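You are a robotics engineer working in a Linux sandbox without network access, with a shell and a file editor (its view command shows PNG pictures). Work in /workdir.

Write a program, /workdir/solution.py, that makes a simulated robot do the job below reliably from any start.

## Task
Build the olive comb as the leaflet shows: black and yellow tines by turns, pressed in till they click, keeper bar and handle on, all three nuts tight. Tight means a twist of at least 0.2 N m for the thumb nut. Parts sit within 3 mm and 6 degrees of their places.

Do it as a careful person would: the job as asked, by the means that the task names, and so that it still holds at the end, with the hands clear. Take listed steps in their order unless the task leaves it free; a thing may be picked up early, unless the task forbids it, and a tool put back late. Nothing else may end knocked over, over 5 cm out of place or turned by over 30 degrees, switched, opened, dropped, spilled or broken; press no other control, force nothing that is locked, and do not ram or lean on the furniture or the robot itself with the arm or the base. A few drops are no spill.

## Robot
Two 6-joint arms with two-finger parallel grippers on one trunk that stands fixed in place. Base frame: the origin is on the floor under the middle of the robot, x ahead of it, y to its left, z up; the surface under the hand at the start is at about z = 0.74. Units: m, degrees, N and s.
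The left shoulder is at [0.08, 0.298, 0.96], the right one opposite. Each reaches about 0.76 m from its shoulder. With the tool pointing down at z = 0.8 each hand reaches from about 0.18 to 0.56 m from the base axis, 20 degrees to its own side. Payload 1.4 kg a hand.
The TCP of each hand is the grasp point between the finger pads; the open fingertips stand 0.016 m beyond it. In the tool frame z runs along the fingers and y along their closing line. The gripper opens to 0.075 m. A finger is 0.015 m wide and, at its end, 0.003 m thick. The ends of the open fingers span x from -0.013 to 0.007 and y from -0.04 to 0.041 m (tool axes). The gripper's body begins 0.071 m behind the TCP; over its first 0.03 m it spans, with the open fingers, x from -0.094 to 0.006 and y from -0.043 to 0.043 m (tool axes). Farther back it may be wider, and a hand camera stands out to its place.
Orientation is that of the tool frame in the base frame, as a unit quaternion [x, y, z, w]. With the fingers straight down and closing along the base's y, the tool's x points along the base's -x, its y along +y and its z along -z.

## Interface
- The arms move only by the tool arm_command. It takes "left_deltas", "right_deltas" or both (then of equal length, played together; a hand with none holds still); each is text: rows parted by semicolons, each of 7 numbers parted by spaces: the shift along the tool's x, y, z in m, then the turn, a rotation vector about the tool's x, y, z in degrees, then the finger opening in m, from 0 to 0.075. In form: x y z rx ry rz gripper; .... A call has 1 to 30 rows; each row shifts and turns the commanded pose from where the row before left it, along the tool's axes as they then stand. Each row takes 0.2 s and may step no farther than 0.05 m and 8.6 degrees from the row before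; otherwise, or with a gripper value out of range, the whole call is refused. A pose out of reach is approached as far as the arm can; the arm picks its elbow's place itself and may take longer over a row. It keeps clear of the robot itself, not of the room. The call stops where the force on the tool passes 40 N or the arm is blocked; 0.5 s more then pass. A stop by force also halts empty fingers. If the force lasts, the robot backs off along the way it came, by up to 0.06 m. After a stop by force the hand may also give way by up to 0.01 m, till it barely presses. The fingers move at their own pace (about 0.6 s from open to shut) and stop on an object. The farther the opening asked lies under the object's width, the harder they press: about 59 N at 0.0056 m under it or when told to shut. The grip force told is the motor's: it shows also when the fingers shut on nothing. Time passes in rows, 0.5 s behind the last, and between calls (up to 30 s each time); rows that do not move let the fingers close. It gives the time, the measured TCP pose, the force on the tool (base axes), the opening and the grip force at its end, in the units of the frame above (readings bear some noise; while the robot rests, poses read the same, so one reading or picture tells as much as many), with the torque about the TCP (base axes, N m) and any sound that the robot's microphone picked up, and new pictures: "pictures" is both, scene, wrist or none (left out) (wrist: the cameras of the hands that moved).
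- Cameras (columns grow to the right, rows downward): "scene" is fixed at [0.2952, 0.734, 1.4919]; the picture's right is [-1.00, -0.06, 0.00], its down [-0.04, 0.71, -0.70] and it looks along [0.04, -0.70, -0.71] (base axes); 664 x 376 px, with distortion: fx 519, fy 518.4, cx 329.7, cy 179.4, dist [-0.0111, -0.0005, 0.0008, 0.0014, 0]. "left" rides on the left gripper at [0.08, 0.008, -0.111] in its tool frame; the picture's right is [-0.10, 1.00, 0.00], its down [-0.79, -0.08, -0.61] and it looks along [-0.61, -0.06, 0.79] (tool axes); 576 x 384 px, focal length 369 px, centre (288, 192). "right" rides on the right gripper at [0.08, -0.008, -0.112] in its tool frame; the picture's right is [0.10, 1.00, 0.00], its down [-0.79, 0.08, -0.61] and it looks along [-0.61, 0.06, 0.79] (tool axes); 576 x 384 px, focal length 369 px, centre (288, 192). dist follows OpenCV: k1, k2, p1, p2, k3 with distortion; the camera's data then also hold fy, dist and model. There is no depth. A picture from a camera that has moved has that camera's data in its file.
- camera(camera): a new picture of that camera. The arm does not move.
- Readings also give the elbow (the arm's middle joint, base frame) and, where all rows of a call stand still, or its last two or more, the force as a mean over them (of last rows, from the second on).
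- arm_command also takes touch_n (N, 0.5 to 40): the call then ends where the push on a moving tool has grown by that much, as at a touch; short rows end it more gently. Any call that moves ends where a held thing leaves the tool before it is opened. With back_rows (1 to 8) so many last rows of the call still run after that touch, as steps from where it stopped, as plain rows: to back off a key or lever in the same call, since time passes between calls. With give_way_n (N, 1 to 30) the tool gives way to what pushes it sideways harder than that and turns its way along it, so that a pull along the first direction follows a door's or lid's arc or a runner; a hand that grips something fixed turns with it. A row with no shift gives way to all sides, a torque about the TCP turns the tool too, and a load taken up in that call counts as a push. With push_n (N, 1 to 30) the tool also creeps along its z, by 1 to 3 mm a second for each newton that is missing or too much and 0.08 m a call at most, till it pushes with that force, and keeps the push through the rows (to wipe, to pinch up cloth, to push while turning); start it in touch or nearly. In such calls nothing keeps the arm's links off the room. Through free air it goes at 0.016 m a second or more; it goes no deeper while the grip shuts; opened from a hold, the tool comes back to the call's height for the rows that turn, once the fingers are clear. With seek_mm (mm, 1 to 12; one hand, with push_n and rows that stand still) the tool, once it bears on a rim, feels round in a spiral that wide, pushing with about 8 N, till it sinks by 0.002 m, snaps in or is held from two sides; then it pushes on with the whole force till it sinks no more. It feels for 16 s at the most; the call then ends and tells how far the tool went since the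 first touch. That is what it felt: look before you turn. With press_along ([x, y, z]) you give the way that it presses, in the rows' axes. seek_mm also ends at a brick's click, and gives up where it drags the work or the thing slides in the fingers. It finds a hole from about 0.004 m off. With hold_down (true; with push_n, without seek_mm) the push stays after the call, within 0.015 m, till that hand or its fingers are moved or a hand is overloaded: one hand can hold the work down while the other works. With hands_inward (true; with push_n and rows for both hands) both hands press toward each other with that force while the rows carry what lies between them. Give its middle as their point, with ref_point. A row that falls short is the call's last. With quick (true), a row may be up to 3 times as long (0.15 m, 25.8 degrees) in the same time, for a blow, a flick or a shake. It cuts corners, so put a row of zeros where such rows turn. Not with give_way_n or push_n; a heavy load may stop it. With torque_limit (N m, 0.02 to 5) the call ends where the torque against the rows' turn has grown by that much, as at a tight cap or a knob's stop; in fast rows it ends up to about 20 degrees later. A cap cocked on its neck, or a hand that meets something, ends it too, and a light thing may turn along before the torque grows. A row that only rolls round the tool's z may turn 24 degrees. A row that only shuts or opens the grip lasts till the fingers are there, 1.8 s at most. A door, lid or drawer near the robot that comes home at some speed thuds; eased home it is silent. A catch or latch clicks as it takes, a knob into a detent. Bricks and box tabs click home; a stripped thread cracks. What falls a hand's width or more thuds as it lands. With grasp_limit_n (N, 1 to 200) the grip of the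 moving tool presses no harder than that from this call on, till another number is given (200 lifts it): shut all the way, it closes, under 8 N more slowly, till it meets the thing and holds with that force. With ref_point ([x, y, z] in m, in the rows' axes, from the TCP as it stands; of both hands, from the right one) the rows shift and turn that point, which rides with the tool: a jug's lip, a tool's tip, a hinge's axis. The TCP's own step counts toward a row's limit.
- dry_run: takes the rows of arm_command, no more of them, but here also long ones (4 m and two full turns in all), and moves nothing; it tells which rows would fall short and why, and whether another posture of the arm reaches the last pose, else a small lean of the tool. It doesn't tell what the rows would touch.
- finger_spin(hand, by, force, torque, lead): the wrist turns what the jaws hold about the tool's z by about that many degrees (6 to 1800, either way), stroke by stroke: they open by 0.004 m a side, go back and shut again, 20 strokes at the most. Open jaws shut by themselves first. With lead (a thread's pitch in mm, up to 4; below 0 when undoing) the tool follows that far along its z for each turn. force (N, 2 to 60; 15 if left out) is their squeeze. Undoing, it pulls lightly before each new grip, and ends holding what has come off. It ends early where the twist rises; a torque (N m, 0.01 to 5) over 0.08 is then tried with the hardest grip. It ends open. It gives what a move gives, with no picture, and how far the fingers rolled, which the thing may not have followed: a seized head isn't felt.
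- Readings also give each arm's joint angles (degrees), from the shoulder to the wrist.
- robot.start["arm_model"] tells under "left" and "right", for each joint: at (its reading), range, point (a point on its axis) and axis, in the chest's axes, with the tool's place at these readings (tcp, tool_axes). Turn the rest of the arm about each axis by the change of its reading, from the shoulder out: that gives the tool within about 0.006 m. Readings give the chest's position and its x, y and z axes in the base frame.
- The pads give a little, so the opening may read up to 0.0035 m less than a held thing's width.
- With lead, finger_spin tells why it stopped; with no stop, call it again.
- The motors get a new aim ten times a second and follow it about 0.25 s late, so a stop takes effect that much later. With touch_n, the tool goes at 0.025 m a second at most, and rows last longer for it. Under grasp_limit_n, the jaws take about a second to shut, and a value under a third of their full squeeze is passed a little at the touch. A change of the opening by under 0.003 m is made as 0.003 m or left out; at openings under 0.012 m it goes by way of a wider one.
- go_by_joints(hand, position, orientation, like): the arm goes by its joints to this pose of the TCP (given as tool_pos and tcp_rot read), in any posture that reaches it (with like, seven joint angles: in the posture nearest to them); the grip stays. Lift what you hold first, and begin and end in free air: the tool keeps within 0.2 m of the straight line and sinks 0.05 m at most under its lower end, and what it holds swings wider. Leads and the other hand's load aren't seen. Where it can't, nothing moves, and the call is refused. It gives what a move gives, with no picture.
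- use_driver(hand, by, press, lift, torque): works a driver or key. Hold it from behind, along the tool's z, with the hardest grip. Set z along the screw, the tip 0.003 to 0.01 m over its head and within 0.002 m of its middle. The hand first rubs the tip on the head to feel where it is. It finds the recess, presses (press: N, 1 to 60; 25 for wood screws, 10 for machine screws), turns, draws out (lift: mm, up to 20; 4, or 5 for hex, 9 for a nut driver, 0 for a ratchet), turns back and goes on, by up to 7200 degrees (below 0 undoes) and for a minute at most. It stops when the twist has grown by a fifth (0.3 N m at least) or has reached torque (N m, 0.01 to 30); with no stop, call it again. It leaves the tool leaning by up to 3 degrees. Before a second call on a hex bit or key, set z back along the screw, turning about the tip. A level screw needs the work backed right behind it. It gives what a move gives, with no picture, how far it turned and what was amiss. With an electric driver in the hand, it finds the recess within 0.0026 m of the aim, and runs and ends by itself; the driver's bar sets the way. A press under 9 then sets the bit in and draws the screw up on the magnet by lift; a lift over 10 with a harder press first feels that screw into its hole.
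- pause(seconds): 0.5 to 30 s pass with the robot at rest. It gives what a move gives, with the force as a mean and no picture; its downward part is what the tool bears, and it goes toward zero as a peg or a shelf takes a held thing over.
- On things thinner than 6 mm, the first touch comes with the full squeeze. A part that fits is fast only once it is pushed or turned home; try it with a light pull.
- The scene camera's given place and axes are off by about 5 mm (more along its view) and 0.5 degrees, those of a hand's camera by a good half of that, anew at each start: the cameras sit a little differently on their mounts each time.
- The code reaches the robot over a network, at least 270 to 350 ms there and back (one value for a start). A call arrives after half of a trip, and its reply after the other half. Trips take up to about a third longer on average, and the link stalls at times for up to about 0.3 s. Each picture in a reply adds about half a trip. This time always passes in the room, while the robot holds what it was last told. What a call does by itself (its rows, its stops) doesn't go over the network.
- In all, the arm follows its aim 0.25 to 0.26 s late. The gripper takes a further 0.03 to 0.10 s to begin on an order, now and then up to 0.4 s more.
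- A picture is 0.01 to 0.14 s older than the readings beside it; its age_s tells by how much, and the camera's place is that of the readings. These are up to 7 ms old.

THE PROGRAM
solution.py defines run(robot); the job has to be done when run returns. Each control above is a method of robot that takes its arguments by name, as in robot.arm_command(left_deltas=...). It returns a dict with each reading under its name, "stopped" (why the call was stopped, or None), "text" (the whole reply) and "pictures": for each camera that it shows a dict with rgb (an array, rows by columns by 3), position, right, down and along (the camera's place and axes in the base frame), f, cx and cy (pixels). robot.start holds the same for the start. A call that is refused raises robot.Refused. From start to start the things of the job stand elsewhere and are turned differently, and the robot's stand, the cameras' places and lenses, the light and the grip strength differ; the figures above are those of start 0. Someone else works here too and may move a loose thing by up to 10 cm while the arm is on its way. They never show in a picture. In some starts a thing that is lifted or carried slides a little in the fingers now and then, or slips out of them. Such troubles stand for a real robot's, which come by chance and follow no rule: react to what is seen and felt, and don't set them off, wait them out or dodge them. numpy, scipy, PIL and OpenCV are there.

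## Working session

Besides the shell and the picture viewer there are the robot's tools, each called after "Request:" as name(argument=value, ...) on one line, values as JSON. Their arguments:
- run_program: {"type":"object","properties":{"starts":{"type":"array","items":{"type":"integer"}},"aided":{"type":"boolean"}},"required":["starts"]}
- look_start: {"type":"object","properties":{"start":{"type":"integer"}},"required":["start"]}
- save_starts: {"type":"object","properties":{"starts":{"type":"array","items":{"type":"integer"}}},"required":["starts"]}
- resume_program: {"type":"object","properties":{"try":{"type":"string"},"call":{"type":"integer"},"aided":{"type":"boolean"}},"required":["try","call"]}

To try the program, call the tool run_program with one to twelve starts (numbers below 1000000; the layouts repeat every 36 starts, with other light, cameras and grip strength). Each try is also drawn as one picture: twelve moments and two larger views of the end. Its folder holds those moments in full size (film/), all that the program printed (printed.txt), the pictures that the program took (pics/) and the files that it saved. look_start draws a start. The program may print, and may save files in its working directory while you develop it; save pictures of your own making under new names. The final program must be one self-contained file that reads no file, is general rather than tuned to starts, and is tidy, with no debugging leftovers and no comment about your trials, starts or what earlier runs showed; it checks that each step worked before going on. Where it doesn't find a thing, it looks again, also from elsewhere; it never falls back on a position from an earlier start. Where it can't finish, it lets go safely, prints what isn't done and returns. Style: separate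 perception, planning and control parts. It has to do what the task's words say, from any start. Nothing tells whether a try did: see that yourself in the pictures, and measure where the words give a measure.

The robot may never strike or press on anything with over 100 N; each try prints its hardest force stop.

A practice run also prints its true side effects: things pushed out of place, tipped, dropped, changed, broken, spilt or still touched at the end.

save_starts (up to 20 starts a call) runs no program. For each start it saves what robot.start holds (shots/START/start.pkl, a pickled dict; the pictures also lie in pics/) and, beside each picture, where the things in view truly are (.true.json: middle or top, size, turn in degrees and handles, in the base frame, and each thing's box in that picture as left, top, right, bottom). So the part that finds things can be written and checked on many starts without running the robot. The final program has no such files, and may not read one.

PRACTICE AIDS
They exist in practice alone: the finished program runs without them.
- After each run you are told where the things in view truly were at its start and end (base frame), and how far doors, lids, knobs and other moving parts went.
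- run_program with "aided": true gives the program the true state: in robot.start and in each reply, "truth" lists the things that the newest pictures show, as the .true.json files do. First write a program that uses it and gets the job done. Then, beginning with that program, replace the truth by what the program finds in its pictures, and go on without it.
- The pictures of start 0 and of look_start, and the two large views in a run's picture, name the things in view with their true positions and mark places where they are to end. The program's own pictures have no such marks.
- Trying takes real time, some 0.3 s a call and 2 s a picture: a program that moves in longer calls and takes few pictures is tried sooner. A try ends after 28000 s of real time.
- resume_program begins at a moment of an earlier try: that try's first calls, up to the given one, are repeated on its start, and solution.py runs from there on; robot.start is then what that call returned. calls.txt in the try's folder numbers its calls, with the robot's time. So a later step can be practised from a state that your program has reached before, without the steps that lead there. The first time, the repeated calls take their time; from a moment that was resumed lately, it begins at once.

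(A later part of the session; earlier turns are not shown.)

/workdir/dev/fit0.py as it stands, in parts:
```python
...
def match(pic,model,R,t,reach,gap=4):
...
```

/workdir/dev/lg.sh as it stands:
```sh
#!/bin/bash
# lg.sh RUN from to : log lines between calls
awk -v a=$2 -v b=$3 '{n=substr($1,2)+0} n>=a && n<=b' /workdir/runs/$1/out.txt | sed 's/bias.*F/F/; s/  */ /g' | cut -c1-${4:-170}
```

View /workdir/runs/018_start59/film.png

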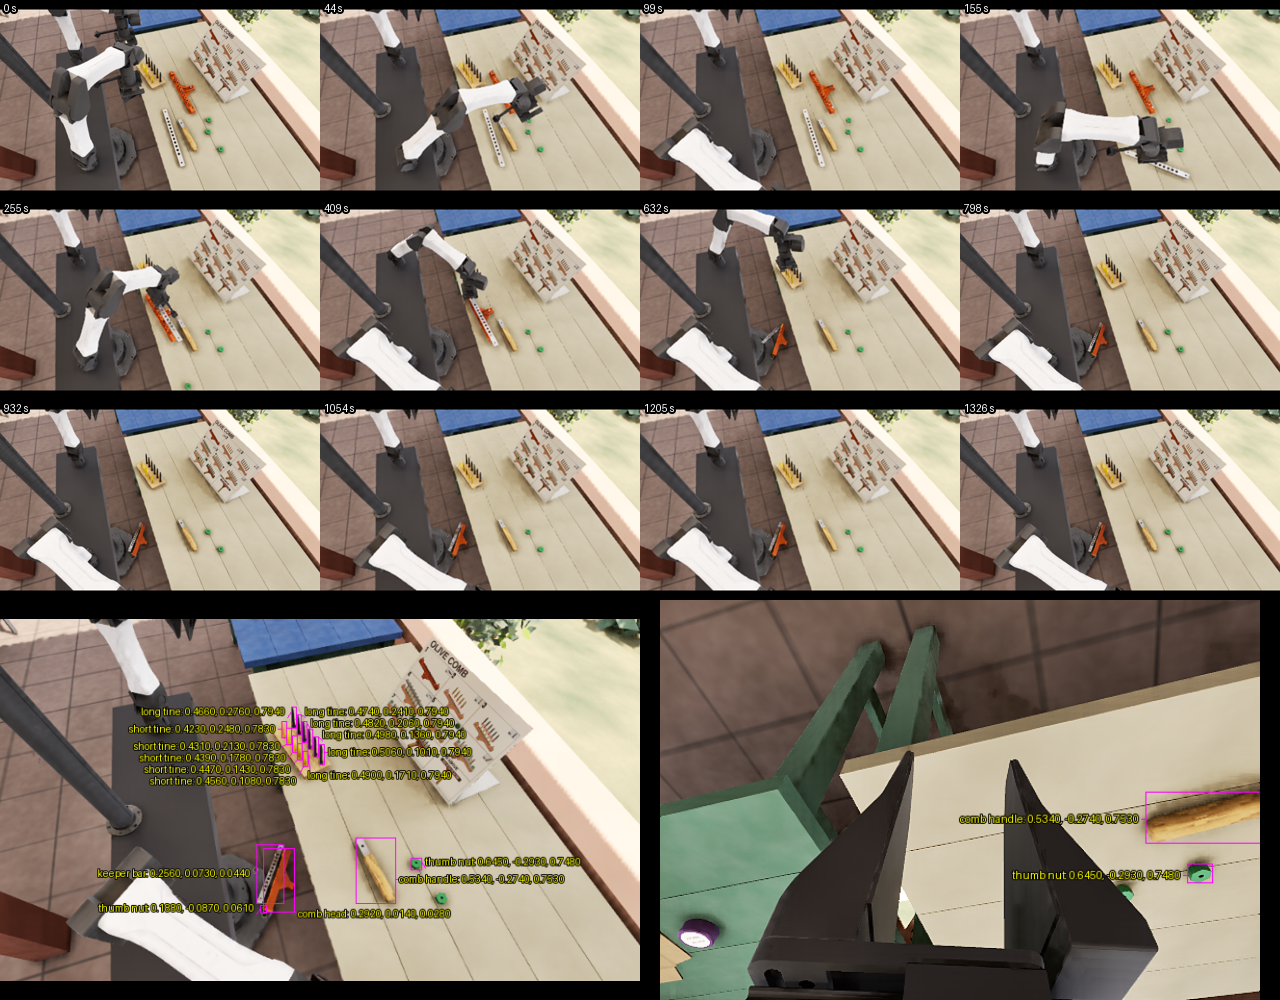

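```bash
cd /workdir && grep -h BODY runs/018_start*/out.txt | cut -c1-170; sh dev/lg.sh 018_start59 215 262 200
```

```text
[69 171] BODY left [227, 171, 0, 228, 206, 228] [-7.  5.  0.] [-0.2  0.2  0.5  0.4 -0.2 -0.5]
[71 179] BODY right [0, 171, 228, 227, 205, 227] [ 8. -1. -1.] [ 0.  -0.1  0.4  4.4  1.6  2.9]
[41 103] BODY left [228, 171, 0, 228, 207, 228] [13. -5.  1.] [0.  0.6 0.  2.9 1.5 0.7]
[43 112] BODY right [0, 171, 228, 229, 207, 229] [-12.   1.  -2.] [ 0.2 -0.1  0.  -3.5 -0.4  3. ]
[41 103] BODY left [228, 171, 0, 228, 207, 228] [-9.  0. -1.] [ 0.  -0.1 -0.  -2.3  0.1  3.3]
[43 112] BODY right [0, 170, 228, 227, 206, 228] [ 6. -0.  1.] [-0.2  0.1  0.   1.1 -0.9  0.2]
[43 113] BODY left [228, 171, 0, 228, 207, 228] [-8. -4.  0.] [ 0.   0.1 -0.2 -2.6  2.3  3. ]
[45 122] BODY right [0, 171, 228, 227, 206, 228] [-0. -0.  1.] [-0.2 -0.2 -0.  -1.2  1.   1.2]
[89 216] BODY left [229, 173, 0, 229, 207, 229] [ 2. -5. -2.] [-0.1  0.4  0.3  0.1  2.1 -4. ]
[91 225] BODY right [0, 171, 227, 227, 205, 227] [1. 4. 0.] [ 0.1  0.1  0.  -0.7 -0.7  2.4]
[61 146] BODY left [228, 171, 0, 228, 207, 228] [-12.   2.  -1.] [ 0.  -0.1 -0.2 -1.6 -1.5 -2.6]
[63 156] BODY right [0, 171, 228, 228, 207, 228] [ 5.  3. -3.] [-0.1  0.3  0.7  3.8 -2.  -3. ]
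[219 575] TEXT stopped in row 2 (left hand): the torque grew by the amount asked; the commanded pose is now the measured one 
[221 579] travel l [418. 22. 857.] lean 0 miss [-3.5 3.2 -6.4] F [-9.5, 4.7, -2.6] gap 35.9
[222 579] track left head True 330/403 332/404 [ 1.2 -1.9 -0. ] [-0. -0. 1.2] arm [0.2 0.1 0.2]
[223 583] travel l [416. 23. 802.] lean 0 miss [-0.6 2.6 -0.9] F [-6.5, 3.2, 0.2] gap 35.9
[224 585] glide l [416. 23. 802.] lean 0 miss [ 0.4 0.2 -2.1] F [10.1, -6.0, -0.1] gap 35.9
[228 589] WR 0 0.11 [-0.56, -0.3, 0.11] [1.5, -1.8, 20.6] ([([0.413, 0.025, 0.789], 128.0, 0)], [([0.461, -0.114, 0.767], 95.0, 0)])
[229 590] WR 4 0.38 [-0.93, -0.57, 0.38] [-4.7, 3.7, 22.6] 
[231 592] WR 8 0.35 [-0.22, -0.25, 0.35] [-0.7, 0.0, 21.6] ([([0.414, 0.025, 0.789], 123.0, 0)], [([0.46, -0.114, 0.767], 95.0, 0)])
[232 593] WR 12 0.40 [-0.26, -0.28, 0.4] [-0.7, 1.0, 23.0] 
[234 594] WR 16 0.35 [-0.01, 0.02, 0.35] [1.8, -1.7, 21.9] ([([0.413, 0.025, 0.789], 116.0, 0)], [([0.46, -0.114, 0.767], 95.0, 0)])
[235 596] WR 20 0.37 [-0.16, -0.27, 0.37] [-1.2, 0.2, 22.8] 
[237 597] WR 24 0.41 [-0.24, -0.38, 0.41] [-1.9, 0.9, 22.3] ([([0.412, 0.027, 0.789], 108.0, 0)], [([0.444, -0.117, 0.767], 89.0, 0)])
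[238 599] WR 28 0.55 [-0.42, -0.43, 0.55] [-0.6, 0.4, 20.5] 
[240 600] WR 32 0.45 [-0.33, -0.33, 0.45] [2.7, -2.0, 22.0] ([([0.41, 0.028, 0.789], 100.0, 0)], [([0.422, -0.119, 0.767], 81.0, 0)])
[241 601] WR 36 0.41 [-0.16, -0.2, 0.41] [2.1, -2.3, 21.4] 
[243 602] WR 40 0.28 [-0.15, -0.33, 0.27] [0.2, -1.7, 21.0] ([([0.408, 0.029, 0.789], 92.0, 0)], [([0.398, -0.117, 0.767], 73.0, 0)])
[244 604] WR 44 0.42 [-0.4, -0.26, 0.41] [-3.1, 1.1, 20.8] 
[246 605] WR 48 0.39 [-0.44, -0.25, 0.39] [-0.7, 0.7, 21.0] ([([0.407, 0.031, 0.789], 84.0, 0)], [([0.377, -0.113, 0.767], 65.0, 0)])
[247 607] WR 52 0.34 [-0.09, -0.18, 0.34] [4.5, -3.4, 21.3] 
[249 608] WR 56 0.30 [-0.28, -0.36, 0.3] [-1.4, 1.0, 20.8] ([([0.406, 0.032, 0.789], 76.0, 0)], [([0.356, -0.106, 0.767], 57.0, 0)])
[250 609] WR 60 0.17 [-0.12, -0.1, 0.18] [8.3, -5.8, 21.2] 
[252 610] WR 64 0.29 [-0.32, -0.46, 0.29] [-4.4, 4.0, 20.7] ([([0.405, 0.034, 0.789], 68.0, 0)], [([0.336, -0.096, 0.767], 49.0, 0)])
[253 612] WR 68 0.28 [-0.07, -0.28, 0.27] [4.0, -4.1, 21.5] 
[255 613] WR 72 0.31 [-0.24, -0.49, 0.3] [-2.1, 0.4, 21.4] ([([0.405, 0.035, 0.789], 59.0, 0)], [([0.317, -0.083, 0.767], 40.0, 0)])
[256 615] WR 76 0.37 [0.17, -0.29, 0.37] [5.3, -4.6, 22.2] 
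[258 618] TEXT heard: thud, thud, thud
[258 618] > sits left nut 3
[259 621] TEXT heard: thud
[259 621] travel l [373. 59. 931.] lean 12 miss [-2.7 -3.9 -0.8] F [2.4, -2.6, 0.6] gap 35.9
[260 621] track left head False 1/360 2/361 [0. 0. 0.] [-0. -0. 0.] arm [0. 0. 0.]
[260 621] recognise left head False [0. 0. 0.] [-0. -0. 0.] arm [0. 0. 0.]
[261 626] travel l [361. 13. 931.] lean 12 miss [1. 0.6 0. ] F [-1.1, 2.0, 0.4] gap 35.9
[262 626] track left head False 2/387 2/390 [0. 0. 0.] [-0. -0. 0.] arm [0. 0. 0.]
[262 626] recognise left head False [0. 0. 0.] [-0. -0. 0.] arm [0. 0. 0.]
```

```bash
cd /workdir && cat dev/tight.py; cat > dev/wr.py <<'EOF'
import sys,glob,re,ast
for d in sorted(glob.glob('/workdir/runs/%s*'%sys.argv[1])):
    seqs=[]
    for l in open(d+'/out.txt'):
        m=re.match(r'\[(\d+) \d+\] WR (\d+) (\S+) (\[.*?\]) (\[.*?\]) (.*)',l)
        if m:
            if m[2]=='0': seqs.append([])
            seqs[-1].append(m)
    for s in seqs:
        print(d[-10:],s[0][1],'Fz',round(sum(ast.literal_eval(m[5])[2] for m in s)/len(s)))
        print('   tw',' '.join('%3d'%round(float(m[3])*100) for m in s))
        o=[]
        for m in s:
            if m[6].strip():
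                n,h=ast.literal_eval(m[6]); o.append('%4s/%-4s'%((round((n[0][1]-h[0][1])%360) if n and h and n[0][2]<30 else '?'), round(h[0][1]) if h else '?'))
        print('   nut-head/head',' '.join(o))
EOF
python dev/wr.py 018; python dev/tight.py 018
```

```text
from rp import *
import re
def segs_of(d):
    lines=open(d+'/out.txt').read().split('\n');segs=[];st=None
    for l in lines:
        m=re.match(r'\[(\d+) ',l)
        if not m: continue
        i=int(m[1])
        if 'SNAP' in l and 'trouble' not in l or 'GAVE' in l or 'real time' in l:
            if st: segs.append((st,i,nut));st=None
            nut=l[-5:] if 'SNAP nut' in l else None
        if '> let_go head' in l and nut: st=i
    return lines,segs
for d in sorted(glob.glob(f'/workdir/runs/{sys.argv[1]}*')):
    R=Run(os.path.basename(d));lines,segs=segs_of(d)
    for a,b,n in segs:
        out=[]
        for i in [i for i in R.P if a<=i<=b]:
            T=R.L[i][2]['truth'];w=R.world(i);H=[t for t in T if t['name']=='comb head']
            if not H: continue
            H=H[0];p=(on_table(*H['centre'][:2],H['yaw']*DEG)@shift(y=.035)@w.place[n])[:3,3]
            N=[t for t in T if 'nut' in t['name'] and length(t['centre'][:2]-p[:2])<.015]
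            if N: out.append((N[0]['yaw']-H['yaw'],N[0]['centre'][2]))
        tw=[l.split()[-1][1:4] for l in lines if '< twist' in l and a<=int(l[1:].split()[0])<=b]
        if out: print(d[-2:],n,[int((y-out[0][0])%360) for y,z in out],out[0][1],out[-1][1],*tw[-6:])
18_start47 311 Fz 19
   tw   6   6   6   9   6   9   5   5   9   3   7   5   4  10  13  12   8  10   8  15
   nut-head/head  334/-104  326/-104  319/-104  310/-104  302/-104  294/-104  286/-104  278/-104  271/-105  263/-105
18_start47 475 Fz 19
   tw -18  15  30  34  24  53  40  25  46  49  41  40  33  31  29  43  29  30  39  40
   nut-head/head  260/-105  260/-105  260/-107  259/-108  260/-114  260/-121  260/-128  259/-135  260/-143  260/-150
18_start54 251 Fz 19
   tw -13  26  28  25  28  23  34  41  46  42  39  38  47  59  57  57  54  56  55  68
   nut-head/head  224/135   219/135   215/130   211/127   208/125   207/125   207/125   202/125   197/123   195/119 
18_start54 526 Fz 22
   tw  -2  22  32  39  40  43  55  59  58  64  58  59  57  65  53  50  57  51  59  55
   nut-head/head  195/152   195/152   195/152   196/151   195/151   196/150   195/150   195/150   195/150   195/147 
18_start59 228 Fz 22
   tw  11  38  35  40  35  37  41  55  45  41  28  42  39  34  30  17  29  28  31  37
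   nut-head/head   33/95     28/95     21/95     19/89     19/81     19/73     19/65     19/57     19/49     19/40  
18_start60 244 Fz 21
   tw  -3  13  34  33  22  46  38  44  37  29  43  33  44  44  27  34  41  37  24  26
   nut-head/head  115/136   110/136   107/136   102/136    96/135    96/127    96/119    95/111    95/104    95/96  
18_start60 419 Fz 20
   tw   2  17  31  41  33  38  44  55  51  41  29  45  46  56  66  56  39  50  46  50
   nut-head/head   95/93     95/93     95/93     95/93     95/92     95/92     95/92     95/89     95/83     95/76  
18_start63 275 Fz 20
   tw   0  22  25  28  30  27  31  23  25  20  28  27  33  53  38  39  36  43  40  39
   nut-head/head  240/137   236/137   230/136   229/129   227/123   228/115   227/108   225/103   222/98    220/93  
18_start70 215 Fz 19
   tw -10  23  31  31  36  37  35  42  29  33  29  29  32  22  36  43  43  21  24  45
   nut-head/head   32/98     27/98     20/98     19/98     16/95     15/88     15/81     14/74     14/66     14/58  
47 nut 1 [0, 245, 130, 15, 261, 193, 193, 185, 178, 169, 161, 153, 145, 137, 130, 122, 119] 0.795 0.789
54 nut 1 [0, 246, 132, 19, 265, 359, 359, 354, 350, 346, 343, 342, 342, 337, 332, 330, 330] 0.795 0.789
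59 nut 3 [0, 247, 132, 17, 262, 14, 14, 9, 2, 0, 0, 0, 0, 0, 0, 0] 0.795 0.789
60 nut 3 [0, 247, 131, 18, 264, 3, 3, 358, 355, 350, 344, 344, 344, 343, 343, 343, 343] 0.795 0.789
63 nut 3 [0, 246, 131, 17, 262, 1, 1, 357, 351, 350, 348, 349, 348, 346, 343, 341, 341] 0.795 0.789
70 nut 2 [0, 245, 129, 14, 258, 5, 5, 0, 353, 352, 349, 348, 348, 347, 347, 347] 0.795 0.789
```

```bash
cd /workdir && cat src/e_grips.py
```

```text
# =============================================================================================
# Planning: grips
# =============================================================================================

TAKING, LEAVING = 16 * MM, 9 * MM       # how much wider than a thing the fingers open


@dataclass(frozen=True)
class Step:
    """A part and its seat in the head's frame."""
    name: str
    seat: np.ndarray
    rise: float         # how far above the seat it begins to engage
    enough: float       # nearer to the seat than this, it has found its way


class Grips:
    """The ways to hold a thing: tool poses in its frame, for each grip and each turn about its z
    that leaves the thing alike."""

    def __init__(self, shape, turns, grips):
        grips = [(tool, width, *rest) for tool, width, *rest in grips
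                 if room(hand_shape(round((width + LEAVING) / MM)), tool, shape.cloud) > 2 * MM]
        self.turns = np.array([turn(z=2 * np.pi * i / turns) for i in range(turns)])
        tools, self.widths, self.costs, self.for_fitting = map(np.array, zip(*grips))
        self.tools = self.turns @ tools[:, None]


def grips_at(points, width, depth, headings, leans, best_lean=0, cost=0.0, for_fitting=True):
    """Grips whose pads meet the thing beside a point, `depth` beyond the TCP (mm, degrees).

    Those that lean much serve only to fetch a thing from afar, and not to fit it.
    """
    return [(shift(*np.array(point) * MM) @ leaning(heading * DEG, lean * DEG)
             @ shift(z=-depth * MM), width * MM, cost + ((lean - best_lean) / 40)**2,
             for_fitting and lean - best_lean < 25)
            for point, heading, lean in grid(points, headings, leans)]


def tine_grips(height):
    """Grips for a tine that stands, and for one that has fallen."""
    fallen = [(0, 0, 32)]
    return (grips_at([(0, 0, height)], 9.4, 3, [0], (6, 14, 22, 30, 38, 46), 22)
            + grips_at(fallen, 9.4, 14.5, [0], (56, 125, 138), 90, 2)
            + grips_at(fallen, 9.4, 12.5, [0], (70, 90, 110), 90, 2)
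            + grips_at(fallen, 9.4, 14.5, [0], (-42, -55), -60, 3)
            + grips_at(fallen, 9.4, 12.5, [0], (-70, -90), -90, 2))


LEANS = (-10, 0, 10, 20, 30, 40, 48)
BLOCKS = [(143, 0, 21), (-143, 0, 21)]
GRIPS = {name: Grips(SHAPES[name], turns, grips) for name, turns, grips in [
    ("head", 1, grips_at([(0, -73, 10)], 32, 10.5, (90, -90), LEANS)
     + grips_at([(0, -80, 12.5)], 32, 13, [90], [53], cost=1)
     + grips_at(BLOCKS, 25, 10.5, (0, 180), LEANS, cost=2)
     + grips_at(BLOCKS, 31, 10.5, (90, -90), LEANS, cost=2)
     + grips_at([(0, 0, 18.5)], 18.2, 11.5, (0, 180), (-10, 0, 10, 20, 30))),
    ("bar", 2, grips_at([(0, 0, 6.5)], 24, 11.5, [0], (-6, 0, 6, 12))
     + grips_at([(0, 0, 6.5)], 24, 14, [0], (24, 36, 46))
     + grips_at([(-60, 0, 6.5), (60, 0, 6.5)], 24, 11.5, [0], (-10, 0, 10), 0, 4, False)),
    ("handle", 1, grips_at([(0, 22, 13)], 26, 7, [90], (-10, 0, 10))
     + grips_at([(0, 22, 13)], 26, 7, [-90], (10, 20, 30), 15)
     + grips_at([(0, 22, 13), (0, -5, 13)], 26, 7, (90, -90), (-30, -20, *LEANS), 0, 0, False)),
    *[(name, 24, grips_at([(0, 0, 11.5)], 27, 9.5, [0], LEANS, 10)
       + grips_at([(0, 0, 12.5)], 27, 13, [0], [53], 10)) for name in NUTS],
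    *[(name, 24, tine_grips(40 if colour == YELLOW else 56)) for name, colour in TINES.items()]]}


def crowding(name, place, points, wider):
    """What the nearness of points and table costs each way to hold a thing: [grip, turn]."""
    grips = GRIPS[name]
    points = points[length(points - place[:3, 3]) < 0.35]
    clear = np.zeros(grips.tools.shape[:2])
    for grip, tools in enumerate(place @ grips.tools):
        hand = hand_shape(round(grips.widths[grip] / MM), round(wider / MM))
        over_table = apply(tools, hand.corners)[..., 2].min(1) > TABLE_Z
        for index in np.flatnonzero(over_table & (abs(tools[:, 2, 1]) < 0.3)):
            clear[grip, index] = room(hand, tools[index], points)
    return np.where(clear > 2 * MM, 3 * ramp(clear, 10 * MM, 0)**2, np.inf)


def hold_costs(world, name, places, crowded, reserve, rise=0.0):
    """What it costs to hold a thing at these places and above them: [place, side, grip, turn]."""
    grips = GRIPS[name]
    costs = np.full((len(places), len(SIDES), *crowded.shape), np.inf, np.float32)
    free = np.isfinite(crowded) & (grips.for_fitting[:, None] | (rise == 0))
    tools = places[:, None] @ grips.tools[free]
    own = (crowded + grips.costs[:, None] / 2)[free]
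    for index, side in enumerate(SIDES):
        costs[:, index, free] = own + np.max([effort(world, side, shift(z=z) @ tools, reserve)
                                              for z in {0.0, rise}], 0)
    return costs


def costs_at(world, name, place, wider, rise=0.0):
    """What it costs to hold a thing at one place among the other things: [side, grip, turn]."""
    crowded = crowding(name, place, obstacles(moved(world, name, place), [name]), wider)
    return hold_costs(world, name, place[None], crowded, SCANT, rise)[0]


def cheapest(costs):
    """The index of the least cost, or None if all are infinite."""
    return np.unravel_index(costs.argmin(), costs.shape) if np.isfinite(costs).any() else None


def plan_grip(world, name, target, rise=0.0):
    """The (side, grip, turn) with which to take a thing that is to go to a target, or None."""
    leaving = costs_at(world, name, target, LEAVING, rise).min(-1, keepdims=True)
    return cheapest(costs_at(world, name, world.pose(name), TAKING) + leaving)


def can_take(world, name):
    return bool(cheapest(costs_at(world, name, world.pose(name), TAKING)))


# Ways to bear on a thing's top, as (tool pose, opening): with both fingertips, or, farther off,
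# with the flat of one finger, while the hand lies on its side to keep its camera off the table.
BEARINGS = ([(leaning(0, lean * DEG) @ shift(z=-16 * MM), 17 * MM) for lean in (0, -10, -20)]
            + [(leaning(0, 76 * DEG) @ turn(z=way * np.pi / 2)
                @ shift(2 * MM, way * (OPEN / 2 + 4 * MM), -8 * MM), OPEN) for way in (1, -1)])


def plan_slide(world, name):
    """The side, hold, opening and shift that slide a thing to where it can be gripped, or None."""
    middle = apply(world.pose(name), SHAPES[name].centre[None])[0]
    side, others = nearer_side(middle), obstacles(world, [name])
    top = shift(*middle[:2], 2 * middle[2] - TABLE_Z) @ turn(z=bearing(side, middle))
    way = unit(np.array([0.45, ARM_BASE[side][1, 3]]) - middle[:2])
    slides = [shift(*(way * far * MM)) for far in (20, 45, 70)]
    slides = [slide @ slides[0] for slide in slides
              if can_take(moved(world, name, slide @ world.pose(name)), name)]
    for slide, aside, (hold, opening) in grid(slides[:1], (0, 12, -12, 25, -25), BEARINGS):
        tools = np.array([np.eye(4), slide]) @ top @ turn(z=aside * DEG) @ hold
        hand = hand_shape(round(opening / MM))
        if (in_reach(world, side, tools, SCANT).all()
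                and all(room(hand, tool, others) > 8 * MM for tool in tools)):
            return side, inverse(world.pose(name)) @ tools[0], opening, slide
    return None


STROKES = {8: 0.0, 4: 2.5}      # a stroke's length in turns of a nut's grips, and its cost


def stroke_costs(holding):
    """From the costs of holding a nut, those of turning it clockwise: [..., stroke]."""
    return np.stack([cost + np.max([np.roll(holding, i, -1) for i in range(count + 1)], 0)
                     for count, cost in STROKES.items()], -1)


def plan_stroke(world, name, seat):
    """The side, the first hold and the angle of a stroke that turns a nut, or None."""
    choice = cheapest(stroke_costs(costs_at(world, name, seat, LEAVING)))
    if choice is None:
        return None
    side, grip, first, stroke = choice
    return SIDES[side], GRIPS[name].tools[grip, first], list(STROKES)[stroke] * 15 * DEG


# =============================================================================================
# Planning: places on the table
# =============================================================================================

FINGER_ROOM = 25 * MM
SETTING_DOWN = 6 * MM           # by which the head may miss its place


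def moved(world, name, place, parent=None):
    """The world as it will be with a thing in another place."""
    then = world.fork()
    then.put(name, place, parent=parent)
    return then


def foreseen(world, station, steps):
    """The world as it will be with the head at a station and these steps done."""
    then = moved(world, "head", station)
    for step in steps:
        then.put(step.name, step.seat, parent="head")
    return then


def footprint(name, place=np.eye(4)):
    return thinned(apply(place, SHAPES[name].cloud) * [1, 1, 0], 12 * MM)


def gaps(world, names, places, points):
    """How far, seen from above, points keep from these things at each of their places."""
    under = [footprint(name, world.pose(name)) for name in names if name in world.place]
    tree = cKDTree(np.vstack(under + [np.zeros((1, 3))])[:, :2])
    return tree.query(apply(places, points)[..., :2], distance_upper_bound=0.08)[0].min(-1)


def overhang(world, places, points):
    """How far points reach beyond what is known to be table, at each of their places."""
    spots = apply(places, points)[..., :2]
    return np.maximum(world.table[0] - spots, spots - world.table[1]).max((-1, -2))


def table_places(world, name, spacing, yaws):
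    """Places all over the table at which a thing would be well supported."""
    xs, ys = (np.arange(low, high, spacing) for low, high in zip(*world.table))
    places = on_table(*np.transpose(grid(xs, ys, yaws))) @ LYING[name]
    return places[overhang(world, places, 0.9 * footprint(name)) < 0]


def station_costs(world, places, steps, reserve):
    """The places at which the head could stand for these steps, and what each of them costs."""
    here, outline = world.pose("head"), footprint("head")

    def elsewhere():
        return (places != here).any((1, 2))

    costs = (4.0 * elsewhere() + 3 * length(places[:, :2, 3] - here[:2, 3])
             + 0.5 * abs(wrap(yaw_of(places) - yaw_of(here))))
    if world.parent["handle"] == "head" or "handle" in [step.name for step in steps]:
        outline = np.vstack([outline, footprint("handle", HANDLE_SEAT)])
        costs[overhang(world, places, apply(HANDLE_SEAT, np.array([[0, 20 * MM, 0]]))) > 0] = np.inf
    for name, least, enough in (("rack", 12 * MM, 40 * MM), ("leaflet", 20 * MM, 70 * MM)):
        gap = gaps(world, [name], places, outline)
        costs += np.where(gap > least, 2 * ramp(gap, enough, least), np.inf)
    places, costs = places[np.isfinite(costs)], costs[np.isfinite(costs)]
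    for name in world.loose_parts():
        in_the_way = gaps(world, [name], places, outline) < FINGER_ROOM
        costs[in_the_way] += 1.5 if can_take(world, name) else np.inf

    def holding(name, seat, others, rise):
        crowded = crowding(name, here @ seat, obstacles(others, set(SHAPES) - set(
            others.family("head")) | {name}), LEAVING)
        return hold_costs(world, name, places @ seat, crowded,
                          reserve + SETTING_DOWN * elsewhere()[:, None], rise)

    for index in sorted(range(len(steps)), key=lambda i: GRIPS[steps[i].name].tools.size):
        step = steps[index]
        best = np.argsort(costs)[:min(np.isfinite(costs).sum(),
                                      2000000 // GRIPS[step.name].tools.size)]
        places, costs = places[best], costs[best]
        held = holding(step.name, step.seat, foreseen(world, here, steps[:index]), step.rise)
        if step.name in NUTS:
            held = stroke_costs(held).min(-1)
        if world.parent[step.name] == "rack":
            taken = costs_at(world, step.name, world.pose(step.name), TAKING)
            held = (held + taken.min(-1, keepdims=True)) / 3
        costs = costs + held.min((1, 2, 3))
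    taken = costs_at(world, "head", here, TAKING)
    moving = (holding("head", np.eye(4), world, 0.0) + taken).min((1, 2, 3))
    costs = costs + elsewhere() * np.minimum(moving / 2, 6)
    return places[np.isfinite(costs)], costs[np.isfinite(costs)]


def stations(world, steps):
    """Places for the head, each with the first steps that it is good for; the best come first."""
    places = np.concatenate([world.pose("head")[None],
                             table_places(world, "head", 20 * MM, np.arange(0, 360, 10) * DEG)])
    breaks = [i for i, step in enumerate(steps) if step.name in ("bar", "handle") and i > 0]
    counts = sorted({len(steps), *breaks}, reverse=True)
    for reserve, count in dict.fromkeys(grid((AMPLE, SCANT), counts) + grid((AMPLE, SCANT), [1])):
        good, costs = station_costs(world, places, steps[:count], reserve)
        for index in np.argsort(costs)[[i for i in (0, 1, 3, 8, 20, 50) if i < len(costs)]]:
            yield good[index], steps[:count]


def halts(world, then, name, onward):
    """Free places to which a thing can go now, and from which it can go on later.

    `then` is the later world, and `onward` what each side and grip will cost at the far end.
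    """
    yaws = [0] if name in NUTS else np.arange(0, 360, 20) * DEG
    places = table_places(world, name, 25 * MM, yaws)
    others = set(SHAPES) - set(world.family(name))
    gap = np.min([gaps(state, others, places, SHAPES[name].cloud[::5]) for state in (world, then)],
                 0)
    places, gap = places[gap > FINGER_ROOM], gap[gap > FINGER_ROOM]
    alone = crowding(name, on_table(0, 0, 0) @ LYING[name], np.zeros((1, 3)), TAKING)
    there = hold_costs(world, name, places, alone, AMPLE).min(-1)
    taken = costs_at(world, name, world.pose(name), TAKING).min(-1)
    costs = ((there + taken).min((1, 2)) + (there + onward).min((1, 2))
             + 2 * ramp(gap, 80 * MM, 0) + length(places[:, :3, 3] - world.pose(name)[:3, 3]))
    for _ in range(12):
        if not np.isfinite(costs).any():
            break
        place = places[costs.argmin()]
        costs[length(places[:, :3, 3] - place[:3, 3]) < 40 * MM] += 1
        later = costs_at(then, name, place, TAKING).min(-1) + onward
        if cheapest(later) and plan_grip(world, name, place):
            yield place


def plan_clearing(world, name):
    """The (thing, place) move that lets a hand get at a thing behind it, or None."""
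    def gets_at(then):
        return can_take(then, name) or plan_slide(then, name)

    for other in world.loose_parts():
        if other != name and gets_at(moved(world, other, np.eye(4))):
            for place in halts(world, world, other, 0.0):
                if gets_at(moved(world, other, place)):
                    return other, place
    return None


def plan_arrangement(world, steps):
    """The (thing, place) moves that bring the first steps within reach, and how many of them."""
    for station, served in stations(world, steps):
        moves = moves_for(world.fork(), station, served)
        if moves is not None:
            return moves, len(served)
    raise Trouble(f"the {steps[0].name} cannot be brought to its place")


def moves_for(world, station, steps):
    """The moves that take the head to a station and have the parts at hand there, or None."""
    moves, names = [], [step.name for step in steps]
    for name in dict.fromkeys([names[0], *world.loose_parts()]):
        index = names.index(name) if name in names else len(names)
        then, onward = foreseen(world, station, steps[:index]), 0.0
        if name in names:
            seat = station @ steps[index].seat
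            onward = costs_at(then, name, seat, LEAVING, steps[index].rise).min(-1)
            if not cheapest(onward) or (name in NUTS and not plan_stroke(then, name, seat)):
                return None
        if world.parent[name] == "head":
            continue
        place = world.pose(name)
        at_hand = name not in names or cheapest(costs_at(then, name, place, TAKING).min(-1) + onward)
        if at_hand and gaps(then, then.family("head"), place, SHAPES[name].cloud) > 15 * MM:
            continue
        moves.append((name, next(halts(world, then, name, onward), None)))
        if moves[-1][1] is None:
            return None
        world.put(*moves[-1])
    if (station == world.pose("head")).all():
        return moves
    if not plan_grip(world, "head", station):
        onward = costs_at(world, "head", station, LEAVING).min(-1)
        moves.append(("head", next(halts(world, world, "head", onward), None)))
        if moves[-1][1] is None:
            return None
    return moves + [("head", station)]


def leaflet_steps(world):
    """The parts in the leaflet's order. Of like parts, the one nearest the head comes first."""
    def nearest_first(names):
        return sorted(names, key=lambda name: length(world.relative(name, "head")[:3, 3]))

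    def onto(name, stud):
        return Step(name, shift(stud.x, stud.y, stud.seat), stud.top - stud.seat, 10 * MM)

    steps = [Step(name, shift(x, 0, SOCKET_TOP), TINE_PEG, 6.5 * MM)
             for colour, sockets in ((YELLOW, SOCKET_X[1::2]), (BLACK, SOCKET_X[::2]))
             for name, x in zip(nearest_first(t for t in TINES if TINES[t] == colour), sockets)]
    nuts = nearest_first(NUTS)
    bar = Step("bar", BAR_SEAT, SOCKET_TOP + TINE_HEIGHT[BLACK] - BAR_SEAT[2, 3], 9 * MM)
    handle = Step("handle", HANDLE_SEAT, HANDLE_STUD.top - 7 * MM, 5.5 * MM)
    return [*steps, bar, *map(onto, nuts, BAR_STUDS), handle, onto(nuts[-1], HANDLE_STUD)]
```

```bash
cd /workdir && for s in 47 54 60 63 70 59; do echo == $s; grep -n "slide\|> move\|SNAP\|TEXT" runs/018_start$s/out.txt | cut -c1-130 | head -22; done
```

```text
== 47
68:[71 179] SNAP surveyed
69:[71 179] SNAP bar
70:[71 179] > slide bar right (0.002 -0.005 110) 0.0170 (0.040 -0.004 0)
88:[88 217] > slide bar right (-0.002 0.005 -69) 0.0170 (0.040 -0.004 0)
114:[121 295] TROUBLE the bar is not where it was ['arrange', 'bring_within_reach', 'slide', 'find_again', 'find']
115:[121 295] SNAP trouble121
152:[163 389] > slide bar right (0.002 -0.005 110) 0.0170 (0.040 -0.004 0)
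169:[178 424] > move bar (0.275 -0.021 80)
214:[209 497] SNAP nut 1
249:[302 742]   TEXT stopped in row 10 (right hand): the torque grew by the amount asked; the commanded pose is now the measured o
279:[343 789] SNAP handle
303:[359 831] SNAP nut 3
339:[465 1116]   TEXT stopped in row 4 (right hand): the torque grew by the amount asked; the commanded pose is now the measured o
== 54
48:[43 112] SNAP surveyed
49:[43 112] SNAP bar
50:[43 112] > slide handle right (0.001 0.003 123) 0.0750 (-0.053 -0.037 0)
61:[53 141] > slide handle right (0.001 0.003 119) 0.0750 (-0.053 -0.037 0)
72:[63 169] > slide handle right (0.001 0.002 116) 0.0750 (-0.053 -0.038 0)
84:[73 196] > move bar (0.448 -0.126 100)
105:[87 258] > move nut 1 (0.523 -0.026 0)
125:[99 285] > move head (0.598 0.319 140)
170:[130 361] SNAP nut 1
211:[241 652]   TEXT stopped in row 5 (left hand): the torque grew by the amount asked; the commanded pose is now the measured one
243:[283 699] SNAP handle
244:[283 699] > slide handle right (0.002 0.001 84) 0.0750 (-0.032 -0.023 0)
256:[294 732] > slide handle right (0.002 0.001 83) 0.0750 (-0.032 -0.024 0)
267:[304 760] > slide handle right (0.003 0.001 82) 0.0750 (-0.032 -0.024 0)
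279:[314 789] > move handle (0.448 -0.126 20)
289:[318 804] SNAP trouble318
294:[320 811] > move handle (0.523 -0.076 80)
320:[339 863] > move nut 2 (0.423 -0.176 0)
338:[351 890] > move head (0.558 0.319 150)
407:[407 1023] SNAP nut 2
444:[515 1321]   TEXT stopped in row 4 (left hand): the torque grew by the amount asked; the commanded pose is now the measured on
== 60
50:[45 122] SNAP surveyed
51:[45 122] SNAP bar
52:[45 122] > slide nut 2 right (0.003 0.001 72) 0.0750 (-0.032 0.024 0)
63:[55 152] > move handle (0.456 -0.545 59)
87:[72 200] > move nut 2 (0.606 -0.495 0)
101:[78 214] SNAP trouble78
106:[80 219] > move nut 2 (0.606 -0.520 0)
128:[94 255] > move head (0.501 -0.185 140)
175:[127 328] SNAP nut 3
214:[236 624]   TEXT stopped in row 4 (right hand): the torque grew by the amount asked; the commanded pose is now the measured on
244:[276 672] SNAP handle
275:[298 735] SNAP nut 2
317:[410 1038]   TEXT stopped in row 4 (right hand): the torque grew by the amount asked; the commanded pose is now the measured o
== 63
87:[91 225] SNAP surveyed
88:[91 225] SNAP bar
90:[91 225] > move bar (0.294 -0.222 -59)
118:[112 275] > move head (0.414 0.103 140)
167:[146 352] SNAP nut 3
218:[267 663]   TEXT stopped in row 4 (left hand): the torque grew by the amount asked; the commanded pose is now the measured one
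248:[307 709] SNAP handle
250:[307 709] > move handle (0.469 0.003 140)
264:[314 739] SNAP trouble314
269:[316 742] SNAP trouble316
271:[316 742] SNAP trouble316
273:[316 742] SNAP trouble316
275:[316 742] SNAP trouble316
277:[316 742] SNAP trouble316
279:[316 742] SNAP trouble316
281:[316 742] SNAP trouble316
283:[316 742] SNAP trouble316
285:[316 742] SNAP trouble316
287:[316 742] SNAP trouble316
289:[316 742] SNAP trouble316
== 70
64:[63 156] SNAP surveyed
65:[63 156] SNAP bar
67:[63 156] > move head (0.349 0.078 100)
115:[98 250] SNAP nut 2
120:[100 257] SNAP trouble100
157:[206 557]   TEXT stopped in row 3 (left hand): the torque grew by the amount asked; the commanded pose is now the measured one
183:[246 605]   TEXT  heard: thud, thud
195:[251 616] SNAP trouble251
201:[253 628] SNAP trouble253
== 59
48:[43 112] SNAP surveyed
49:[43 112] SNAP bar
51:[43 112] > move bar (0.517 -0.430 -40)
71:[56 155] > move nut 3 (0.442 -0.505 0)
93:[70 188] > move head (0.432 -0.130 100)
144:[107 271] SNAP nut 3
187:[219 575]   TEXT stopped in row 2 (left hand): the torque grew by the amount asked; the commanded pose is now the measured one
212:[258 618]   TEXT  heard: thud, thud, thud
214:[259 621]   TEXT  heard: thud
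226:[264 632] SNAP trouble264
232:[266 644] SNAP trouble266
```

```bash
cd /workdir && sh dev/lg.sh 018_start54 43 54 150; echo; sh dev/lg.sh 018_start60 45 55 150; echo; sh dev/lg.sh 018_start47 71 100 150
```

```text
[43 112] travel r [ 350. -300. 970.] lean 0 miss [-1.5 -0.4 0.3] F [-3.2, -1.3, -0.3] gap 75.1
[43 112] BODY right [0, 171, 228, 229, 207, 229] [-12. 1. -2.] [ 0.2 -0.1 0. -3.5 -0.4 3. ]
[43 112] SNAP surveyed
[43 112] SNAP bar
[43 112] > slide handle right (0.001 0.003 123) 0.0750 (-0.053 -0.037 0)
[44 120] travel r [ 572. -213. 825.] lean 76 miss [-0. 1.1 -0.1] F [-6.0, 0.0, 5.7] gap 75.1
[45 120] track right handle True 37/46 33/43 [-1.3 -1.4 -0. ] [-0. -0. -0.3] arm [-0.7 2.7 -0.4]
[46 124] travel r [ 610. -185. 813.] lean 76 miss [-0.4 -0.3 1.3] F [-1.6, 0.6, 2.2] gap 75.1
[47 124] track right handle True 41/46 [ 0.6 -0.1 0. ] [ 0. -0. 0.] arm [-0.9 -0.2 0. ]
[48 126] glide r [ 610. -185. 813.] lean 76 miss [-0.1 -0. -0. ] F [-0.6, -1.1, 1.6] gap 74.8
[49 128] glide r [ 610. -185. 808.] lean 76 miss [ 1.8 -0.5 4.7] F [-3.0, -0.5, 2.8] gap 75.1
[51 135] glide r [ 557. -223. 813.] lean 76 miss [ 0.4 -1.1 -1. ] F [-2.8, 0.3, -3.3] gap 75.1
[51 135] > find_again handle right
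[52 141] travel r [ 464. -244. 949.] lean 12 miss [-1.2 0.3 2.5] F [-5.8, -1.2, -4.0] gap 75.1
[53 141] recognise right handle True 76/77 76/77 42/78 [44.5 28.2 0. ] [0. 0. 4.1] arm [-0.2 -0.1 0.2]
[53 141] > slide handle right (0.001 0.003 119) 0.0750 (-0.053 -0.037 0)
[54 149] travel r [ 561. -221. 825.] lean 76 miss [ 0.5 0. -4.2] F [0.7, 0.4, -0.4] gap 75.1

[45 122] travel r [ 350. -300. 970.] lean 0 miss [-0.9 -3.3 0.8] F [-1.4, -0.5, 0.1] gap 74.9
[45 122] BODY right [0, 171, 228, 227, 206, 228] [-0. -0. 1.] [-0.2 -0.2 -0. -1.2 1. 1.2]
[45 122] SNAP surveyed
[45 122] SNAP bar
[45 122] > slide nut 2 right (0.003 0.001 72) 0.0750 (-0.032 0.024 0)
[47 133] travel r [ 700. -505. 816.] lean 76 miss [-0.1 1.4 1.1] F [-1.8, 1.2, 1.5] gap 74.9
[48 133] track right nut 2 True 41/42 [-3.1 0.3 0. ] [ 0. 0. -0.] arm [ 1.2 1. -2.1]
[49 137] travel r [ 743. -520. 804.] lean 76 miss [ 0.3 0.3 -0.2] F [-3.5, 1.5, 1.9] gap 74.9
[50 137] track right nut 2 True 27/28 [ 0.3 0.2 -0. ] [-0. -0. -0.] arm [ 0. -0.5 0.2]
[51 139] glide r [ 743. -520. 799.] lean 76 miss [ 0.9 -0.2 2. ] F [-2.8, 1.3, 2.5] gap 74.9
[53 146] glide r [ 711. -496. 804.] lean 76 miss [ 0.1 0.4 -1.7] F [0.6, 0.2, -2.5] gap 74.9
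[53 146] > find_again nut 2 right
[54 152] travel r [ 544. -452. 893.] lean 36 miss [-0.4 0.3 1.2] F [5.8, -2.2, -0.7] gap 74.9
[55 152] recognise right nut 2 True 25/26 [ 3. -5.6 -0. ] [ 0. -0. 0.] arm [0.1 0.1 0. ]
[55 152] PLAN (4 ((handle (0.456 -0.545 59)) (nut 2 (0.606 -0.495 0)) (head (0.461 -0.125 110)))) cpu 8.14
[55 152] > move handle (0.456 -0.545 59)
[55 152] > review right [ 0.46 -0.55 0.74]

[71 179] travel r [ 350. -300. 970.] lean 0 miss [ 2. -1. 1.] F [2.8, 0.2, 0.9] gap 74.9
[71 179] BODY right [0, 171, 228, 227, 205, 227] [ 8. -1. -1.] [ 0. -0.1 0.4 4.4 1.6 2.9]
[71 179] SNAP surveyed
[71 179] SNAP bar
[71 179] > slide bar right (0.002 -0.005 110) 0.0170 (0.040 -0.004 0)
[72 185] travel r [ 246. -276. 819.] lean 20 miss [-2.6 0.7 -0.1] F [-2.0, -0.9, 2.2] gap 74.9
[73 185] track right bar True 353/355 [0.9 0.4 0. ] [0. 0. 0.4] arm [ 0.8 0.7 -1.5]
[74 189] travel r [ 229. -277. 772.] lean 20 miss [ 1.1 -0.2 0.9] F [0.2, 0.1, 1.9] gap 16.6
[75 189] track right bar True 407/412 [ 0. -0.1 0. ] [0. 0. 0.1] arm [ 0.1 0. -0.4]
[76 191] glide r [ 229. -277. 767.] lean 20 miss [ 0.4 -0.2 2.2] F [-2.1, -0.9, 4.6] gap 16.6
[78 198] glide r [ 269. -281. 772.] lean 20 miss [-0.7 0.4 -0.8] F [-0.8, 0.5, -0.3] gap 16.6
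[78 198] > find_again bar right
[79 201] travel r [ 263. -286. 969.] lean 12 miss [ 0.7 -1.2 -0.5] F [-2.1, -0.7, -2.4] gap 16.6
[80 201] recognise right bar False [0. 0. 0.] [-0. 0. -0.] arm [0. 0. 0.]
[80 201] track right bar False 8/275 77/277 [0. 0. 0.] [-0. 0. -0.] arm [0. 0. 0.]
[80 201] > find bar (v) right
[81 206] travel r [ 200. -500. 1000.] lean 0 miss [-0.4 0.9 0. ] F [1.9, -1.3, 1.4] gap 16.6
[83 212] travel r [ 249. -316. 1002.] lean 0 miss [1.3 0. 1.6] F [0.9, 0.8, 0.7] gap 16.6
[85 216] travel r [ 275. -274. 925.] lean 24 miss [-0.3 -0.1 -0.6] F [-1.9, -0.4, -0.8] gap 16.6
[86 216] recognise right bar False [0. 0. 0.] [-0. 0. -0.] arm [0. 0. 0.]
[87 217] travel r [ 275. -274. 925.] lean 24 miss [-0.6 -0.8 -0.2] F [-2.0, -0.3, -0.7] gap 16.6
[88 217] recognise right bar True 277/277 277/278 [-5.2 37.7 -0. ] [ -0. 0. 179.7] arm [ 0.2 -0.1 -0.7]
[88 217] > slide bar right (-0.002 0.005 -69) 0.0170 (0.040 -0.004 0)
[89 222] travel r [ 248. -275. 819.] lean 20 miss [-1.2 0.5 1.4] F [0.2, -0.8, 1.7] gap 16.6
[90 222] track right bar True 381/381 [-0.4 0.1 0. ] [-0. -0. 0.1] arm [-0.2 -0.2 -0.4]
[91 225] travel r [ 231. -277. 772.] lean 20 miss [0.3 0.4 0. ] F [0.1, 0.1, 0.9] gap 16.6
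[92 225] track right bar True 412/415 [-0.2 0.2 0. ] [-0. -0. 0.] arm [-0.1 0.1 -0.1]
[93 227] glide r [ 231. -277. 767.] lean 20 miss [0.1 0.1 2.1] F [-1.3, -0.2, 4.1] gap 16.6
[95 234] glide r [ 271. -281. 772.] lean 20 miss [1.7 0.7 0.3] F [-0.1, 0.4, -1.3] gap 16.6
[95 234] > find_again bar right
[96 238] travel r [ 265. -286. 969.] lean 12 miss [ 0.5 -0.8 -1.1] F [0.2, 0.1, -1.8] gap 16.6
[97 238] recognise right bar False [0. 0. 0.] [-0. -0. -0.] arm [0. 0. 0.]
[97 238] track right bar False 12/277 76/278 [0. 0. 0.] [-0. -0. -0.] arm [0. 0. 0.]
[97 238] > find bar (v) right
[98 243] travel r [ 200. -500. 1000.] lean 0 miss [-0.1 1.2 1. ] F [-0.4, -0.5, -0.4] gap 16.6
[100 248] travel r [ 249. -316. 1002.] lean 0 miss [ 0.6 -0.1 -0.1] F [-2.4, -2.4, -3.0] gap 16.6
```

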